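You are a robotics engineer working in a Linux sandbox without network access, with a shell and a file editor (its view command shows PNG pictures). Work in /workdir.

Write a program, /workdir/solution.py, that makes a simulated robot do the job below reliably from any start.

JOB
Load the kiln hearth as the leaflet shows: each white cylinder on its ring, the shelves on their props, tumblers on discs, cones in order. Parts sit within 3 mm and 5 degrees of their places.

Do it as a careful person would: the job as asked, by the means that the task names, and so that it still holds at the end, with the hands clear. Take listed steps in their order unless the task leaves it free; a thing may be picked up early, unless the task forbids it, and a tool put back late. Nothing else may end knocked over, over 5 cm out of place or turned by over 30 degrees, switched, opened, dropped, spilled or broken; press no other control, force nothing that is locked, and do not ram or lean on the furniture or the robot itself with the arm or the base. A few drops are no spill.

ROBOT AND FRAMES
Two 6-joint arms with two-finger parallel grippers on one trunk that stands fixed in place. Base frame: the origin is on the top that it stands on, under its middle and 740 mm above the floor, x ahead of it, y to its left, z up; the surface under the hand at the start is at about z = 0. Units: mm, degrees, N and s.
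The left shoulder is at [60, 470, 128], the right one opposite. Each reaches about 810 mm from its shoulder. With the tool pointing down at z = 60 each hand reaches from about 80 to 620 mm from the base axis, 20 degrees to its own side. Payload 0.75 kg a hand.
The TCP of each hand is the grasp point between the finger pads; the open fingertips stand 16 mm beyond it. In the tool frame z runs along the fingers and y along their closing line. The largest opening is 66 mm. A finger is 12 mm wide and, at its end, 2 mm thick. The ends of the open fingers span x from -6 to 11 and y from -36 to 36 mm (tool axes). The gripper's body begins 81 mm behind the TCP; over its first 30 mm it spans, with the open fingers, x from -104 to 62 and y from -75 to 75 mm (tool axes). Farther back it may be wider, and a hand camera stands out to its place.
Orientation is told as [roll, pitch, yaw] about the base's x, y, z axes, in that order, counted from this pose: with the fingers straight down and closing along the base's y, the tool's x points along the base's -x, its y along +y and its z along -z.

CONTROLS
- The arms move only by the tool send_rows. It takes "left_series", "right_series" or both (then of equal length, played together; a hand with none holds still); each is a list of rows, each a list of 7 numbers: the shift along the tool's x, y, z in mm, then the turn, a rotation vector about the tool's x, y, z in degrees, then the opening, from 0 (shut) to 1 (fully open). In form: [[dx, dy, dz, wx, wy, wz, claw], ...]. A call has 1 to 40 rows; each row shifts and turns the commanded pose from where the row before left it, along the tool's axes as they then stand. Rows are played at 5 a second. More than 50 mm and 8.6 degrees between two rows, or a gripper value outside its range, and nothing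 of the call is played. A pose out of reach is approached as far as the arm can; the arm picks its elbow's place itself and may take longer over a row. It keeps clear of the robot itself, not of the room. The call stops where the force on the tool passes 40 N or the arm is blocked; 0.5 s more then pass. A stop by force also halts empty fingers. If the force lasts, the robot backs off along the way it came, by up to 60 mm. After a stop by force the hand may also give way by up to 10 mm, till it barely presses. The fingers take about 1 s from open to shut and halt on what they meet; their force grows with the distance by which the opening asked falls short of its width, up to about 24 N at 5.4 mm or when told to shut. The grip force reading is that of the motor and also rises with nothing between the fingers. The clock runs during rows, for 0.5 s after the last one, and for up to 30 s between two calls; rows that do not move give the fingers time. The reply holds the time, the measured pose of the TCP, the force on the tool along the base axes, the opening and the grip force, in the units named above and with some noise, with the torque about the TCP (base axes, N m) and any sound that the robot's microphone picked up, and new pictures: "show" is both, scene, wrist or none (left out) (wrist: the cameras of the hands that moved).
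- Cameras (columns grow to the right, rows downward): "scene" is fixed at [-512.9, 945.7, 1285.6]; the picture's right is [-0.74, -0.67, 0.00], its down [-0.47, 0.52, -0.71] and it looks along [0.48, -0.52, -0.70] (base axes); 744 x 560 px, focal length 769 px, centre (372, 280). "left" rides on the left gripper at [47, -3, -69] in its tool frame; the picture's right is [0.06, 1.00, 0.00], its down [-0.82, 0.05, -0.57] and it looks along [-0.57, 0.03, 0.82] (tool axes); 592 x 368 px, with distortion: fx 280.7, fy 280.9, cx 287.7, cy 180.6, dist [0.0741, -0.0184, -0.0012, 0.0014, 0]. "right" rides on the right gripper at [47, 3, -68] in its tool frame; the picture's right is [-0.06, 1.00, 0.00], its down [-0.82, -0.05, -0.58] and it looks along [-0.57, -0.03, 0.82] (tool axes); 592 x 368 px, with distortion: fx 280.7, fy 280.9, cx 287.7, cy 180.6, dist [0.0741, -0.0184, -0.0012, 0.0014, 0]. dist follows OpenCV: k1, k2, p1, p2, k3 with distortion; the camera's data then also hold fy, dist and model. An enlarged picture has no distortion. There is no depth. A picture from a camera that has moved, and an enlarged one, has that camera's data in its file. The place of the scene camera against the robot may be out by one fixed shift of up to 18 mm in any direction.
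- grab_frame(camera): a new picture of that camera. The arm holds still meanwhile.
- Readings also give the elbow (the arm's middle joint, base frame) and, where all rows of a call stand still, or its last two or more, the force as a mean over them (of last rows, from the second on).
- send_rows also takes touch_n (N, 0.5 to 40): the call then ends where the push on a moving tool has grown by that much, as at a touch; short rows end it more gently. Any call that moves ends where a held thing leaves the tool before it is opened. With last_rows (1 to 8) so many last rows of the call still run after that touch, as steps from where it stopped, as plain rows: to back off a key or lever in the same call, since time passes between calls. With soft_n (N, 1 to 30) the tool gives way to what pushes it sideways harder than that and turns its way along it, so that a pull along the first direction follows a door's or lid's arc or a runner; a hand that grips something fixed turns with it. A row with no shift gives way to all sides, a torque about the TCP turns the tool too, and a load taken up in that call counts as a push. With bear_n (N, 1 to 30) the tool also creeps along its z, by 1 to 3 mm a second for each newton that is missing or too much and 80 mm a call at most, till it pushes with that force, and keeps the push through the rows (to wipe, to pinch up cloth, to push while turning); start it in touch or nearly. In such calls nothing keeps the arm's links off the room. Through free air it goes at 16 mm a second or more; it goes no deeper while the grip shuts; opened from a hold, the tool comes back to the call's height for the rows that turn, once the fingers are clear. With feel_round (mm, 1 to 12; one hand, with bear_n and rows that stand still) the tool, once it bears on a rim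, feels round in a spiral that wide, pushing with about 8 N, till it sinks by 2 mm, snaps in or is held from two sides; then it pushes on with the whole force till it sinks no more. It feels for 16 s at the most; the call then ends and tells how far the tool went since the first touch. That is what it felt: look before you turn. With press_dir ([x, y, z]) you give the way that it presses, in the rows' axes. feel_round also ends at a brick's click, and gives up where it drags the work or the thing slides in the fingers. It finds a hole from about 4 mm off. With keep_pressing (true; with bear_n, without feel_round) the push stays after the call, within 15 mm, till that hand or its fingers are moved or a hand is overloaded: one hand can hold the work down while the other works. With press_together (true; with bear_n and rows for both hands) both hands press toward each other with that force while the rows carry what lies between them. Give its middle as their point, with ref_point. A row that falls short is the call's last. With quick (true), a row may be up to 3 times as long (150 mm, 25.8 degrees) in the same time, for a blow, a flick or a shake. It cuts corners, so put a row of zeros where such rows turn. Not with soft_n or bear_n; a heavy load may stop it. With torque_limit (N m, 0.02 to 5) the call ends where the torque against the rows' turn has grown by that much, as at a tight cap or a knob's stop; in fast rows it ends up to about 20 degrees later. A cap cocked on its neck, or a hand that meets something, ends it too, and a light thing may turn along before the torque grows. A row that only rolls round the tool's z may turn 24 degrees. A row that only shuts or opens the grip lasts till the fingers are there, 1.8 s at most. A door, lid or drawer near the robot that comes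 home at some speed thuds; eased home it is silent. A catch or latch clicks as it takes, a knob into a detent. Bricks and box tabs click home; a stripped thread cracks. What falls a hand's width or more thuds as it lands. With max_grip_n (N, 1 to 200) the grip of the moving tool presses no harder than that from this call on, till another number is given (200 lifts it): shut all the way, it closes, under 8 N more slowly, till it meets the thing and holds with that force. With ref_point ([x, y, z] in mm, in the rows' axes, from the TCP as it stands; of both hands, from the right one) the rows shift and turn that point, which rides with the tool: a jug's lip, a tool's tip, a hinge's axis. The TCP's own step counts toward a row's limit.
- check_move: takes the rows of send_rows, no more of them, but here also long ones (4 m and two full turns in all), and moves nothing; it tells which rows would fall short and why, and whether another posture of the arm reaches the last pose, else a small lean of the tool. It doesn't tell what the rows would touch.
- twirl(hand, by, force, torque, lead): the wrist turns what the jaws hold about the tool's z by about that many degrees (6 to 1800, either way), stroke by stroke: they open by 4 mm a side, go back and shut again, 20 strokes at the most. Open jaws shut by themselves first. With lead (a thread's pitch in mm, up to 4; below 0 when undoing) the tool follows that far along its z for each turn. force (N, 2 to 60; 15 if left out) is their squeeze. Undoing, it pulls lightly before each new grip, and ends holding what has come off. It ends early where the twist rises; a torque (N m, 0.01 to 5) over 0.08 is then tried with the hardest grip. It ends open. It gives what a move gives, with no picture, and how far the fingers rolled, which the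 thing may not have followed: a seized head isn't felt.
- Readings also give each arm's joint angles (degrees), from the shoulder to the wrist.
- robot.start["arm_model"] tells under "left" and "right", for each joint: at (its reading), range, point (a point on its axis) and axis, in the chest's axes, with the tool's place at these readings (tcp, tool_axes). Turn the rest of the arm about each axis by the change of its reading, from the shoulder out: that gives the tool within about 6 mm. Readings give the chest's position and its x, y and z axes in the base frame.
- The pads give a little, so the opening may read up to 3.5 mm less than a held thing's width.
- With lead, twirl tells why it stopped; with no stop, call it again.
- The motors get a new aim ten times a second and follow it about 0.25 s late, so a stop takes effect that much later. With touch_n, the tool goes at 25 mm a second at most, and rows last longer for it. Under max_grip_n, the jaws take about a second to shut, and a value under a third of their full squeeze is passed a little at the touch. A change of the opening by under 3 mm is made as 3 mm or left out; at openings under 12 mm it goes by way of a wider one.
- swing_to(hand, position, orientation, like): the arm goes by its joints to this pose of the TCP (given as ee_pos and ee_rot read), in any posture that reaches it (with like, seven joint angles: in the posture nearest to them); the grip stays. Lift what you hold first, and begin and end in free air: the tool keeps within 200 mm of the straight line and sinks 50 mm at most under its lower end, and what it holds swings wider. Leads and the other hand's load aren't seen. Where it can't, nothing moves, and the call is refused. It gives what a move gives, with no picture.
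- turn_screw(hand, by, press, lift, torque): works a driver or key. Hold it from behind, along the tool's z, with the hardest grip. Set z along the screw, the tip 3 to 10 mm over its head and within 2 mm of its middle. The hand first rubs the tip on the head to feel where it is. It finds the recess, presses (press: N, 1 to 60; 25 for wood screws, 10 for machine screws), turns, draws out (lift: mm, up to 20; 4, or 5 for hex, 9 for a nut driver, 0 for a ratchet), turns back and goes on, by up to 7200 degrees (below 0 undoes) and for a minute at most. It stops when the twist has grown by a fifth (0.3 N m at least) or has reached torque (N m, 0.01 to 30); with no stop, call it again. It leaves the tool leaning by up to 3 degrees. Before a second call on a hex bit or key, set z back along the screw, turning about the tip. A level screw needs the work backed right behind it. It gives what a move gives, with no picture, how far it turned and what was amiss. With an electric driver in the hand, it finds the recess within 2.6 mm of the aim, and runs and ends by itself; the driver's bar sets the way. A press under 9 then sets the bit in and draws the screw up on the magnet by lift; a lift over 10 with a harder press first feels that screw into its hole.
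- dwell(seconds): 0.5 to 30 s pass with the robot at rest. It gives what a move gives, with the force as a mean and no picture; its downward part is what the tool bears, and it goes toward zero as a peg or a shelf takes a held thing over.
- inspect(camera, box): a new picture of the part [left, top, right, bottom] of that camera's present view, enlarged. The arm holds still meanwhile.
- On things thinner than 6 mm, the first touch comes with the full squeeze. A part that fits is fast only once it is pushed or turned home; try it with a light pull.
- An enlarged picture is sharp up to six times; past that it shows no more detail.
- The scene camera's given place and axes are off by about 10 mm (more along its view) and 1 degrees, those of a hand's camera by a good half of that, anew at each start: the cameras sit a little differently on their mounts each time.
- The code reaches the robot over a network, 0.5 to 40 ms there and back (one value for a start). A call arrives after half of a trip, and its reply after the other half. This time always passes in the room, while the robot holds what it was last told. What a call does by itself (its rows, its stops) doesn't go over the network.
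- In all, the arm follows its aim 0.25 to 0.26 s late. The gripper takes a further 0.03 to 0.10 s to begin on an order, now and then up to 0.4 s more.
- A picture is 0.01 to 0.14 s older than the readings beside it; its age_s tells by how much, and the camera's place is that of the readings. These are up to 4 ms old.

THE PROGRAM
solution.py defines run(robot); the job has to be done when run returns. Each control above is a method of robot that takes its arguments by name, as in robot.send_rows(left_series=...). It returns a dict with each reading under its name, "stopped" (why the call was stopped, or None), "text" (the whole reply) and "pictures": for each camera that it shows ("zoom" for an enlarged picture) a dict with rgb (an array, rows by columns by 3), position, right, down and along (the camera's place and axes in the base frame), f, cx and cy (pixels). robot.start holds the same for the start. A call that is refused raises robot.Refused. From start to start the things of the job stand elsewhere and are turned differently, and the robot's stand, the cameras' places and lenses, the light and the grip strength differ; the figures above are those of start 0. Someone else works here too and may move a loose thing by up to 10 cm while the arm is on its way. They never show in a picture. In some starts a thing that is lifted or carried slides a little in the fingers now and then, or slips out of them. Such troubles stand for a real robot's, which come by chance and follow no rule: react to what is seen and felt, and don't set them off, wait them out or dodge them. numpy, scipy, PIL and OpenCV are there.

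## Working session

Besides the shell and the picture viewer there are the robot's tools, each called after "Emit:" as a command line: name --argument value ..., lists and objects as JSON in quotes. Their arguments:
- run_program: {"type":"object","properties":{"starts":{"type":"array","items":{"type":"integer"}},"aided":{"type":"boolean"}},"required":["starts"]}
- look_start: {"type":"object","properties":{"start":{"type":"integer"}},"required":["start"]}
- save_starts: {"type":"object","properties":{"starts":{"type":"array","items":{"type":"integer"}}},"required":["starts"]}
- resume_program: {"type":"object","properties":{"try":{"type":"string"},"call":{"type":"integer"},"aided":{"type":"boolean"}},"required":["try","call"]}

Start 0 reads:
time_s: 0.0
left_ee_pos: [282.9, 213.7, 315.4]
left_ee_rot: [0.5, 0.3, 0.0]
left_wrist_force: [0.2, 0.0, -0.9]
left_wrist_torque: [0.0, 0.05, -0.01]
left_finger_gap: 66.0
left_gripper_force: 0.0
left_joint angles: [49.0, -1.0, 0.0, 74.2, 0.0, 107.3, 48.9]
left_elbow: [95.9, 428.9, 429.0]
right_ee_pos: [340.8, -96.5, 228.4]
right_ee_rot: [-0.6, 0.4, 0.2]
right_wrist_force: [-0.8, -1.2, -1.8]
right_wrist_torque: [0.0, -0.06, 0.0]
right_finger_gap: 66.0
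right_gripper_force: 0.0
right_joint angles: [53.1, 23.4, 0.0, 57.3, 0.0, 100.0, 52.8]
right_elbow: [165.0, -330.8, 380.1]
chest position: [0.0, -0.2, 127.8]
chest axes: [[1.0, 0.0004, 0.0], [-0.0004, 1.0, 0.0], [0.0, 0.0, 1.0]]
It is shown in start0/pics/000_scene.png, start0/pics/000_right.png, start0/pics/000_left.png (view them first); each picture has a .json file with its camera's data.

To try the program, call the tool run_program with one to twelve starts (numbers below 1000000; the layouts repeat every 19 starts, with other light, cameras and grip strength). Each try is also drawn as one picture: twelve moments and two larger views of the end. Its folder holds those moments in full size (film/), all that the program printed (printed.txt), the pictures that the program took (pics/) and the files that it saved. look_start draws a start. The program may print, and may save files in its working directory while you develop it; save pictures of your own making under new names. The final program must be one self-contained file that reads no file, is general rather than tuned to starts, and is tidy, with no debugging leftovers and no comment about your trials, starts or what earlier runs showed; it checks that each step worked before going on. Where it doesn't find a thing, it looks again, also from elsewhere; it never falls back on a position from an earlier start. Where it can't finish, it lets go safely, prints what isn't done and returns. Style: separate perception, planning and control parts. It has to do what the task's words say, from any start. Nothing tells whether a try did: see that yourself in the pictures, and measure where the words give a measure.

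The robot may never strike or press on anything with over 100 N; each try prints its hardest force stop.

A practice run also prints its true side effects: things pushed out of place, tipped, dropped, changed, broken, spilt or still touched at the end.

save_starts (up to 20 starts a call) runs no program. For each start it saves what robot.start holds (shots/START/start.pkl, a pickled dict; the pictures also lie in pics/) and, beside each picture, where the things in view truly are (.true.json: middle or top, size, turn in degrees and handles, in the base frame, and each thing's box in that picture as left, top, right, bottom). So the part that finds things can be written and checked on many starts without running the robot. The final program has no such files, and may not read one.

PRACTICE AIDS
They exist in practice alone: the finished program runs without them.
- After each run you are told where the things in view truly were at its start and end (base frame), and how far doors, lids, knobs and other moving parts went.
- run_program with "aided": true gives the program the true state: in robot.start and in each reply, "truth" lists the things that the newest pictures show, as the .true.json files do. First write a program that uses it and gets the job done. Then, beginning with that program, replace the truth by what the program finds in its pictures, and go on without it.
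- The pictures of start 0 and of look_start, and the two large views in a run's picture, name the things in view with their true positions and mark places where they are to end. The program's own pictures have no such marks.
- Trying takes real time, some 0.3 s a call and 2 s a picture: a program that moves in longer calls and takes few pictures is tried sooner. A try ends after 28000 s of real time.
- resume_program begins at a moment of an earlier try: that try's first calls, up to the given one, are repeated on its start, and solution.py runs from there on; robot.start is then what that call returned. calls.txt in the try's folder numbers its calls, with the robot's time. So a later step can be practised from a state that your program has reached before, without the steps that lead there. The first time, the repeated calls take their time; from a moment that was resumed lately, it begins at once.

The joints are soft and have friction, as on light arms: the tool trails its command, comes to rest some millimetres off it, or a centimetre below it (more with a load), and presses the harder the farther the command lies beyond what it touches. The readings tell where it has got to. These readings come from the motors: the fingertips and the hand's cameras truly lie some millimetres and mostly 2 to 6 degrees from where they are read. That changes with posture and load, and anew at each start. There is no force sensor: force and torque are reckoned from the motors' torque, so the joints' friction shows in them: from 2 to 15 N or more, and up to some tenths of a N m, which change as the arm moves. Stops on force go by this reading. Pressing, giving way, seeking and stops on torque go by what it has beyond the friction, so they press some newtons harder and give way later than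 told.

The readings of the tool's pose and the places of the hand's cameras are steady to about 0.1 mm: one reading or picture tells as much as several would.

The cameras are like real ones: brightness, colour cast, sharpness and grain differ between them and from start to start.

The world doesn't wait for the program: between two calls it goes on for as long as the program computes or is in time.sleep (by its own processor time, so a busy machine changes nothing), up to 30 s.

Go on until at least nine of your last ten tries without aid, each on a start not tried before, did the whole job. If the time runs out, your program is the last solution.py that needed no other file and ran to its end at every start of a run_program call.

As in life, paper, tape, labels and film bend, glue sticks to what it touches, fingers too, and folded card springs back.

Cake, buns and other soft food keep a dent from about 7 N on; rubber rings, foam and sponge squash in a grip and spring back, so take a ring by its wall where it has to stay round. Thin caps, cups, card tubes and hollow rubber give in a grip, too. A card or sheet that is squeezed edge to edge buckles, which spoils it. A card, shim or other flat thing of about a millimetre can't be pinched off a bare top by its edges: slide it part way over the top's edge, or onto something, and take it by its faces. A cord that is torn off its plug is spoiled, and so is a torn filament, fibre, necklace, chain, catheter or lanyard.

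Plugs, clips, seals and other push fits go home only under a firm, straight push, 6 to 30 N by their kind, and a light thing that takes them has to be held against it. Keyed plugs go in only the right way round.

```bash
cd /workdir; ls -laR . | head -50; cat start0/pics/*.json; nproc; free -g; python3 -V; pip list 2>/dev/null
```

```text
.:
total 16
drwxr-xr-x  4 agent agent 4096 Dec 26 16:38 .
drwxr-xr-x 22 root  root  4096 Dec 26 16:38 ..
drwxr-xr-x  2 agent agent 4096 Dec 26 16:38 pics
drwxr-xr-x  3 agent agent 4096 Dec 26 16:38 start0

./pics:
total 8
drwxr-xr-x 2 agent agent 4096 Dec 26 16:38 .
drwxr-xr-x 4 agent agent 4096 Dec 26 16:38 ..

./start0:
total 12
drwxr-xr-x 3 agent agent 4096 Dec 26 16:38 .
drwxr-xr-x 4 agent agent 4096 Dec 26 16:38 ..
drwxr-xr-x 2 agent agent 4096 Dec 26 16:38 pics

./start0/pics:
total 1216
drwxr-xr-x 2 agent agent   4096 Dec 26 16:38 .
drwxr-xr-x 3 agent agent   4096 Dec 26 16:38 ..
-rw-r--r-- 1 agent agent    274 Jan  1  1970 000_left.json
-rw-r--r-- 1 agent agent 298682 Jan  1  1970 000_left.png
-rw-r--r-- 1 agent agent    275 Jan  1  1970 000_right.json
-rw-r--r-- 1 agent agent 286091 Jan  1  1970 000_right.png
-rw-r--r-- 1 agent agent    196 Jan  1  1970 000_scene.json
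-rw-r--r-- 1 agent agent 635616 Jan  1  1970 000_scene.png
{"position": [236.8, 209.6, 383.2], "right": [-0.0596, 0.9982, 0.0072], "down": [0.8194, 0.0448, 0.5715], "along": [0.5702, 0.0399, -0.8206], "f": 280.7, "cx": 287.7, "cy": 180.6, "fy": 280.9, "dist": [0.0741, -0.0184, -0.0012, 0.0014, 0], "model": "radial", "age_s": 0.022}{"position": [294.7, -93.8, 297.1], "right": [0.0557, 0.9984, -0.012], "down": [0.8202, -0.0389, 0.5708], "along": [0.5693, -0.0416, -0.8211], "f": 280.7, "cx": 287.7, "cy": 180.6, "fy": 280.9, "dist": [0.0741, -0.0184, -0.0012, 0.0014, 0], "model": "radial", "age_s": 0.022}{"position": [-512.9, 945.7, 1285.6], "right": [-0.7387, -0.6741, 0.0], "down": [-0.475, 0.5205, -0.7095], "along": [0.4783, -0.5241, -0.7047], "f": 769.3, "cx": 372.0, "cy": 280.0, "age_s": 0.04}2
               total        used        free      shared  buff/cache   available
Mem:               3           0           3           0           0           3
Swap:              0           0           0
Python 3.13.15
```

View /workdir/start0/pics/000_scene.png

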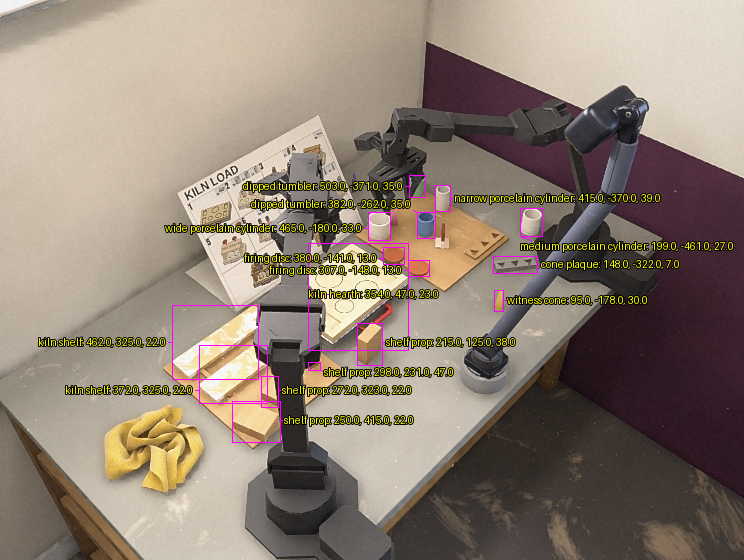

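View /workdir/start0/pics/000_right.png

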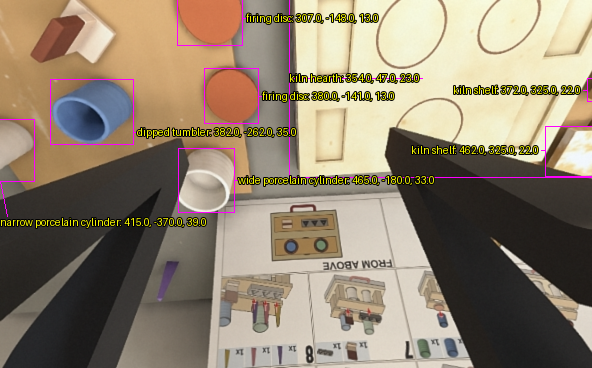

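View /workdir/start0/pics/000_left.png

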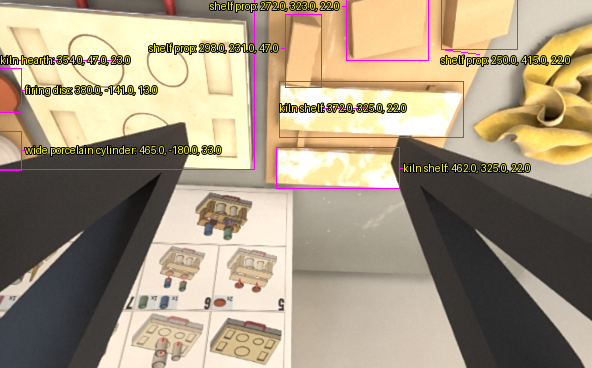

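Emit:
save_starts --starts '[0,1,2,3,4,5,6,7,8,9,10,11,12,13,14,15,16,17,18]'

```text
shots/0: start.pkl, pics/000_scene.true.json, pics/000_right.true.json, pics/000_left.true.json
shots/1: start.pkl, pics/000_scene.true.json, pics/000_right.true.json, pics/000_left.true.json
shots/2: start.pkl, pics/000_scene.true.json, pics/000_right.true.json, pics/000_left.true.json
shots/3: start.pkl, pics/000_scene.true.json, pics/000_right.true.json, pics/000_left.true.json
shots/4: start.pkl, pics/000_scene.true.json, pics/000_right.true.json, pics/000_left.true.json
shots/5: start.pkl, pics/000_scene.true.json, pics/000_right.true.json, pics/000_left.true.json
shots/6: start.pkl, pics/000_scene.true.json, pics/000_right.true.json, pics/000_left.true.json
shots/7: start.pkl, pics/000_scene.true.json, pics/000_right.true.json, pics/000_left.true.json
shots/8: start.pkl, pics/000_scene.true.json, pics/000_right.true.json, pics/000_left.true.json
shots/9: start.pkl, pics/000_scene.true.json, pics/000_right.true.json, pics/000_left.true.json
shots/10: start.pkl, pics/000_scene.true.json, pics/000_right.true.json, pics/000_left.true.json
shots/11: start.pkl, pics/000_scene.true.json, pics/000_right.true.json, pics/000_left.true.json
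shots/12: start.pkl, pics/000_scene.true.json, pics/000_right.true.json, pics/000_left.true.json
shots/13: start.pkl, pics/000_scene.true.json, pics/000_right.true.json, pics/000_left.true.json
shots/14: start.pkl, pics/000_scene.true.json, pics/000_right.true.json, pics/000_left.true.json
shots/15: start.pkl, pics/000_scene.true.json, pics/000_right.true.json, pics/000_left.true.json
shots/16: start.pkl, pics/000_scene.true.json, pics/000_right.true.json, pics/000_left.true.json
shots/17: start.pkl, pics/000_scene.true.json, pics/000_right.true.json, pics/000_left.true.json
shots/18: start.pkl, pics/000_scene.true.json, pics/000_right.true.json, pics/000_left.true.json
```

Emit:
look_start --start 1

```text
time_s: 0.0
left_ee_pos: [290.2, 1.8, 227.2]
left_ee_rot: [0.8, 0.4, -0.1]
left_wrist_force: [0.6, -1.1, 1.3]
left_wrist_torque: [0.07, 0.06, -0.01]
left_finger_gap: 66.0
left_gripper_force: 0.1
left_joint angles: [63.8, 44.5, 0.0, 20.6, 0.0, 115.8, 63.7]
left_elbow: [172.0, 242.9, 300.0]
right_ee_pos: [274.7, -315.8, 331.1]
right_ee_rot: [-0.2, 0.5, 0.1]
right_wrist_force: [0.6, 0.9, 0.1]
right_wrist_torque: [0.0, -0.01, -0.02]
right_finger_gap: 66.0
right_gripper_force: 0.0
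right_joint angles: [35.6, -14.5, 0.0, 85.5, 0.1, 109.5, 35.5]
right_elbow: [46.0, -480.0, 433.0]
chest position: [-0.1, 0.0, 128.0]
chest axes: [[1.0, 0.0, 0.0], [0.0, 1.0, 0.0], [0.0, 0.0, 1.0]]
pictures: runs/002_start1/pics/000_scene.png, runs/002_start1/pics/000_right.png, runs/002_start1/pics/000_left.png
```

View /workdir/runs/002_start1/pics/000_scene.png

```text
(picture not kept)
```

```bash
cd /workdir; python3 -c "
import json,pickle
for s in range(19):
    seen={}
    for c in ['scene','left','right']:
        t=json.load(open(f'shots/{s}/pics/000_{c}.true.json'))
        for th in t['things']:
            seen[(th['name'],tuple(th['centre']))]=th
    d=pickle.load(open(f'shots/{s}/start.pkl','rb'))
    print('==',s,d['scene']['position'],d['left_ee_pos'],d['right_ee_pos'],d['chest position'])
    for k in sorted(seen):
        th=seen[k]
        print('  ',th['name'],th['centre'],th['size'],th['yaw'],th['tilt'],th['foot_top_z'],{a:b for a,b in th.items() if a not in ('name','centre','size','yaw','tilt','foot_top_z','box')} or '')
" > layouts.txt; head -130 layouts.txt; python3 -c "
import pickle,numpy as np,cv2
ims=[]
for s in range(19):
    d=pickle.load(open(f'shots/{s}/start.pkl','rb'))
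    ims.append(d['scene']['rgb'][:,:,::-1])
ims.append(ims[0]*0)
for k in range(4):
    sub=ims[k*6:k*6+6]
    while len(sub)<6: sub.append(ims[0]*0)
    cv2.imwrite(f'pics/all{k}.png',np.vstack([np.hstack(sub[:3]),np.hstack(sub[3:])]))
"
```

```text
Traceback (most recent call last):
  File "<string>", line 10, in <module>
    print('==',s,d['scene']['position'],d['left_ee_pos'],d['right_ee_pos'],d['chest position'])
                 ~^^^^^^^^^
KeyError: 'scene'
Traceback (most recent call last):
  File "<string>", line 6, in <module>
    ims.append(d['scene']['rgb'][:,:,::-1])
               ~^^^^^^^^^
KeyError: 'scene'
```

View /workdir/pics/all0.png

```text
The path /workdir/pics/all0.png does not exist. Please provide a valid path.
```

```bash
cd /workdir; python3 -c "
import json,pickle
for s in range(19):
    seen={}
    for c in ['scene','left','right']:
        t=json.load(open(f'shots/{s}/pics/000_{c}.true.json'))
        for th in t['things']:
            seen[(th['name'],tuple(th['centre']))]=th
    d=pickle.load(open(f'shots/{s}/start.pkl','rb'))
    print('==',s,d['pictures']['scene']['position'],d['left_ee_pos'],d['right_ee_pos'],d['chest position'])
    for k in sorted(seen):
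        th=seen[k]
        print('  ',th['name'],th['centre'],th['size'],th['yaw'],th['tilt'],th['foot_top_z'],{a:b for a,b in th.items() if a not in ('name','centre','size','yaw','tilt','foot_top_z','box')} or '')
" > layouts.txt; head -100 layouts.txt; python3 -c "
import pickle,numpy as np,cv2
ims=[]
for s in range(19):
    d=pickle.load(open(f'shots/{s}/start.pkl','rb'))
    ims.append(d['pictures']['scene']['rgb'][:,:,::-1])
ims.append(ims[0]*0)
for k in range(4):
    sub=ims[k*6:k*6+6]
    while len(sub)<6: sub.append(ims[0]*0)
    cv2.imwrite(f'pics/all{k}.png',np.vstack([np.hstack(sub[:3]),np.hstack(sub[3:])]))
"
```

```text
== 0 [-512.9  945.7 1285.6] [282.9, 213.7, 315.4] [340.8, -96.5, 228.4] [0.0, -0.2, 127.8]
   cone plaque [148.0, -322.0, 7.0] [100.0, 30.0, 14.0] 53.0 0 [0.0, 14.0] 
   dipped tumbler [382.0, -262.0, 35.0] [42.0, 42.0, 52.0] -90.0 0 [9.0, 61.0] 
   dipped tumbler [503.0, -371.0, 35.0] [42.0, 42.0, 52.0] -103.0 0 [9.0, 61.0] 
   firing disc [307.0, -148.0, 13.0] [52.0, 52.0, 8.0] -86.0 0 [9.0, 17.0] 
   firing disc [380.0, -141.0, 13.0] [52.0, 52.0, 8.0] -106.0 0 [9.0, 17.0] 
   kiln hearth [354.0, 47.0, 23.0] [254.0, 210.0, 46.0] -89.0 0 [0.0, 46.0] 
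   kiln shelf [372.0, 325.0, 22.0] [226.0, 58.0, 10.0] -90.0 0 [17.0, 27.0] 
   kiln shelf [462.0, 325.0, 22.0] [226.0, 58.0, 10.0] -90.0 0 [17.0, 27.0] 
   medium porcelain cylinder [199.0, -461.0, 27.0] [46.0, 46.0, 54.0] 112.0 0 [0.0, 54.0] 
   narrow porcelain cylinder [415.0, -370.0, 39.0] [36.0, 36.0, 60.0] 114.0 0 [9.0, 69.0] 
   shelf prop [215.0, 125.0, 38.0] [26.0, 54.0, 75.0] -172.0 0 [0.0, 75.0] 
   shelf prop [250.0, 415.0, 22.0] [26.0, 54.0, 75.0] -114.0 90 [9.0, 35.0] 
   shelf prop [272.0, 323.0, 22.0] [26.0, 54.0, 75.0] 153.0 90 [9.0, 35.0] 
   shelf prop [298.0, 231.0, 47.0] [26.0, 54.0, 75.0] -95.0 0 [9.0, 84.0] 
   wide porcelain cylinder [465.0, -180.0, 33.0] [56.0, 56.0, 48.0] -90.0 0 [9.0, 57.0] 
   witness cone [95.0, -178.0, 30.0] [18.0, 16.0, 60.0] -40.0 0 [0.0, 60.0] 
== 1 [-475.3  708.1 1546.7] [290.2, 1.8, 227.2] [274.7, -315.8, 331.1] [-0.1, 0.0, 128.0]
   cone plaque [253.0, -347.0, 16.0] [100.0, 30.0, 14.0] -66.0 0 [9.0, 23.0] 
   dipped tumbler [332.0, -412.0, 35.0] [42.0, 42.0, 52.0] -90.0 0 [9.0, 61.0] 
   dipped tumbler [344.0, -351.0, 35.0] [42.0, 42.0, 52.0] -169.0 0 [9.0, 61.0] 
   firing disc [62.0, -321.0, 4.0] [52.0, 52.0, 8.0] -156.0 0 [0.0, 8.0] 
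   firing disc [501.0, -464.0, 4.0] [52.0, 52.0, 8.0] 176.0 0 [0.0, 8.0] 
   kiln hearth [280.0, -113.0, 23.0] [254.0, 210.0, 46.0] -93.0 0 [0.0, 46.0] 
   kiln shelf [322.0, 175.0, 22.0] [226.0, 58.0, 10.0] -90.0 0 [17.0, 27.0] 
   kiln shelf [412.0, 175.0, 22.0] [226.0, 58.0, 10.0] -90.0 0 [17.0, 27.0] 
   medium porcelain cylinder [592.0, -568.0, 27.0] [46.0, 46.0, 54.0] 4.0 0 [0.0, 54.0] 
   shelf prop [94.0, 255.0, 38.0] [26.0, 54.0, 75.0] 10.0 0 [0.0, 75.0] 
   shelf prop [102.0, 160.0, 38.0] [26.0, 54.0, 75.0] -15.0 0 [0.0, 75.0] 
   shelf prop [181.0, 171.0, 47.0] [26.0, 54.0, 75.0] -72.0 0 [9.0, 84.0] 
   shelf prop [249.0, 270.0, 47.0] [26.0, 54.0, 75.0] -126.0 0 [9.0, 84.0] 
   wide porcelain cylinder [255.0, -451.0, 33.0] [56.0, 56.0, 48.0] 5.0 0 [9.0, 57.0] 
   witness cone [361.0, -587.0, 2.0] [18.0, 16.0, 60.0] -175.0 93 [-11.0, 16.0] 
   witness cone [454.0, -611.0, 30.0] [18.0, 16.0, 60.0] -170.0 0 [0.0, 60.0] 
== 2 [-522.2  762.  1437.4] [326.5, 138.2, 253.3] [330.4, -129.2, 267.6] [-0.0, -0.1, 128.0]
   cone plaque [147.0, -184.0, 7.0] [100.0, 30.0, 14.0] -130.0 0 [0.0, 14.0] 
   dipped tumbler [382.0, -262.0, 35.0] [42.0, 42.0, 52.0] -90.0 0 [9.0, 61.0] 
   dipped tumbler [392.0, -182.0, 35.0] [42.0, 42.0, 52.0] -49.0 0 [9.0, 61.0] 
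   firing disc [260.0, -435.0, 4.0] [52.0, 52.0, 8.0] -120.0 0 [0.0, 8.0] 
   firing disc [305.0, -177.0, 13.0] [52.0, 52.0, 8.0] -90.0 0 [9.0, 17.0] 
   kiln hearth [357.0, 36.0, 23.0] [254.0, 210.0, 46.0] -92.0 0 [0.0, 46.0] 
   kiln shelf [372.0, 325.0, 22.0] [226.0, 58.0, 10.0] -90.0 0 [17.0, 27.0] 
   kiln shelf [462.0, 325.0, 22.0] [226.0, 58.0, 10.0] -90.0 0 [17.0, 27.0] 
   medium porcelain cylinder [425.0, -347.0, 36.0] [46.0, 46.0, 54.0] -169.0 0 [9.0, 63.0] 
   narrow porcelain cylinder [583.0, -307.0, 30.0] [36.0, 36.0, 60.0] -55.0 0 [0.0, 60.0] 
   shelf prop [168.0, 314.0, 38.0] [26.0, 54.0, 75.0] -113.0 0 [0.0, 75.0] 
   shelf prop [199.0, 129.0, 38.0] [26.0, 54.0, 75.0] -17.0 0 [0.0, 75.0] 
   shelf prop [200.0, 349.0, 38.0] [26.0, 54.0, 75.0] -180.0 0 [0.0, 75.0] 
   shelf prop [272.0, 274.0, 47.0] [26.0, 54.0, 75.0] 83.0 0 [9.0, 84.0] 
   wide porcelain cylinder [312.0, -257.0, 33.0] [56.0, 56.0, 48.0] -157.0 0 [9.0, 57.0] 
   witness cone [150.0, -314.0, 30.0] [18.0, 16.0, 60.0] 62.0 0 [0.0, 60.0] 
== 3 [-159.2  566.7 1245.3] [349.2, 60.6, 227.4] [352.3, -225.5, 229.7] [-0.1, -0.1, 127.9]
   cone plaque [452.0, -238.0, 16.0] [100.0, 30.0, 14.0] 179.0 0 [9.0, 23.0] 
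   dipped tumbler [382.0, -362.0, 35.0] [42.0, 42.0, 52.0] -90.0 0 [9.0, 61.0] 
   dipped tumbler [440.0, -303.0, 35.0] [42.0, 42.0, 52.0] 103.0 0 [9.0, 61.0] 
   firing disc [111.0, -288.0, 4.0] [52.0, 52.0, 8.0] 86.0 0 [0.0, 8.0] 
   firing disc [578.0, -458.0, 4.0] [52.0, 52.0, 8.0] 50.0 0 [0.0, 8.0] 
   kiln hearth [351.0, -69.0, 23.0] [254.0, 210.0, 46.0] -89.0 0 [0.0, 46.0] 
   kiln shelf [372.0, 225.0, 22.0] [226.0, 58.0, 10.0] -90.0 0 [17.0, 27.0] 
   kiln shelf [462.0, 225.0, 22.0] [226.0, 58.0, 10.0] -90.0 0 [17.0, 27.0] 
   medium porcelain cylinder [675.0, -423.0, 27.0] [46.0, 46.0, 54.0] 66.0 0 [0.0, 54.0] 
   narrow porcelain cylinder [295.0, -410.0, 39.0] [36.0, 36.0, 60.0] -151.0 0 [9.0, 69.0] 
   shelf prop [151.0, 283.0, 38.0] [26.0, 54.0, 75.0] -152.0 0 [0.0, 75.0] 
   shelf prop [161.0, 20.0, 38.0] [26.0, 54.0, 75.0] -53.0 0 [0.0, 75.0] 
   shelf prop [174.0, 215.0, 38.0] [26.0, 54.0, 75.0] 98.0 0 [0.0, 75.0] 
   shelf prop [290.0, 74.0, 40.0] [26.0, 54.0, 75.0] -85.0 28 [0.0, 80.0] 
   wide porcelain cylinder [246.0, -523.0, 25.0] [56.0, 56.0, 48.0] 122.0 2 [0.0, 50.0] 
   witness cone [393.0, -451.0, 39.0] [18.0, 16.0, 60.0] -5.0 0 [9.0, 69.0] 
== 4 [ -57.5  761.4 1111.3] [346.3, 74.7, 227.8] [395.8, -469.9, 223.3] [0.0, 0.0, 128.0]
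   cone plaque [184.0, -313.0, 13.0] [100.0, 30.0, 14.0] 18.0 6 [0.0, 25.0] 
   dipped tumbler [382.0, -362.0, 35.0] [42.0, 42.0, 52.0] -90.0 0 [9.0, 61.0] 
   dipped tumbler [587.0, -384.0, 26.0] [42.0, 42.0, 52.0] -134.0 0 [0.0, 52.0] 
   firing disc [431.0, -269.0, 13.0] [52.0, 52.0, 8.0] -13.0 0 [9.0, 17.0] 
   firing disc [565.0, -517.0, 4.0] [52.0, 52.0, 8.0] -91.0 0 [0.0, 8.0] 
   kiln hearth [342.0, -73.0, 23.0] [254.0, 210.0, 46.0] -101.0 0 [0.0, 46.0] 
   kiln shelf [372.0, 225.0, 22.0] [226.0, 58.0, 10.0] -90.0 0 [17.0, 27.0] 
   kiln shelf [462.0, 225.0, 22.0] [226.0, 58.0, 10.0] -90.0 0 [17.0, 27.0] 
   medium porcelain cylinder [393.0, -442.0, 36.0] [46.0, 46.0, 54.0] 123.0 0 [9.0, 63.0] 
   narrow porcelain cylinder [334.0, -538.0, 30.0] [36.0, 36.0, 60.0] 108.0 0 [0.0, 60.0] 
   shelf prop [166.0, 364.0, 38.0] [26.0, 54.0, 75.0] 23.0 0 [0.0, 75.0] 
   shelf prop [169.0, 213.0, 38.0] [26.0, 54.0, 75.0] -56.0 0 [0.0, 75.0] 
   shelf prop [581.0, 296.0, 38.0] [26.0, 54.0, 75.0] 32.0 0 [0.0, 75.0] 
   wide porcelain cylinder [421.0, -643.0, 24.0] [56.0, 56.0, 48.0] -109.0 0 [0.0, 48.0] 
   witness cone [177.0, -419.0, 30.0] [18.0, 16.0, 60.0] 89.0 0 [0.0, 60.0] 
   witness cone [191.0, -365.0, 30.0] [18.0, 16.0, 60.0] -29.0 0 [0.0, 60.0] 
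== 5 [  37.1  235.8 1078.1] [332.9, 122.4, 267.7] [329.1, -131.2, 228.8] [-0.0, 0.1, 127.9]
   cone plaque [96.0, -194.0, 7.0] [100.0, 30.0, 14.0] -119.0 0 [0.0, 14.0] 
   dipped tumbler [382.0, -262.0, 35.0] [42.0, 42.0, 52.0] -90.0 0 [9.0, 61.0] 
   dipped tumbler [567.0, -250.0, 26.0] [42.0, 42.0, 52.0] -62.0 0 [0.0, 52.0] 
   firing disc [288.0, -216.0, 13.0] [52.0, 52.0, 8.0] 31.0 0 [9.0, 17.0] 
   firing disc [442.0, -352.0, 13.0] [52.0, 52.0, 8.0] 57.0 0 [9.0, 17.0] 
   kiln hearth [340.0, 27.0, 23.0] [254.0, 210.0, 46.0] -92.0 0 [0.0, 46.0] 
   kiln shelf [372.0, 325.0, 22.0] [226.0, 58.0, 10.0] -90.0 0 [17.0, 27.0] 
   kiln shelf [462.0, 325.0, 22.0] [226.0, 58.0, 10.0] -90.0 0 [17.0, 27.0] 
   medium porcelain cylinder [638.0, -259.0, 27.0] [46.0, 46.0, 54.0] -88.0 0 [0.0, 54.0] 
   narrow porcelain cylinder [163.0, -167.0, 18.0] [36.0, 36.0, 60.0] 88.0 90 [-4.0, 39.0] 
   shelf prop [168.0, 243.0, 13.0] [26.0, 54.0, 75.0] -117.0 90 [0.0, 26.0] 
   shelf prop [198.0, 537.0, 38.0] [26.0, 54.0, 75.0] 162.0 0 [0.0, 75.0] 
   shelf prop [272.0, 420.0, 47.0] [26.0, 54.0, 75.0] 76.0 0 [9.0, 84.0] 
   shelf prop [298.0, 225.0, 47.0] [26.0, 54.0, 75.0] 4.0 0 [9.0, 84.0] 
```

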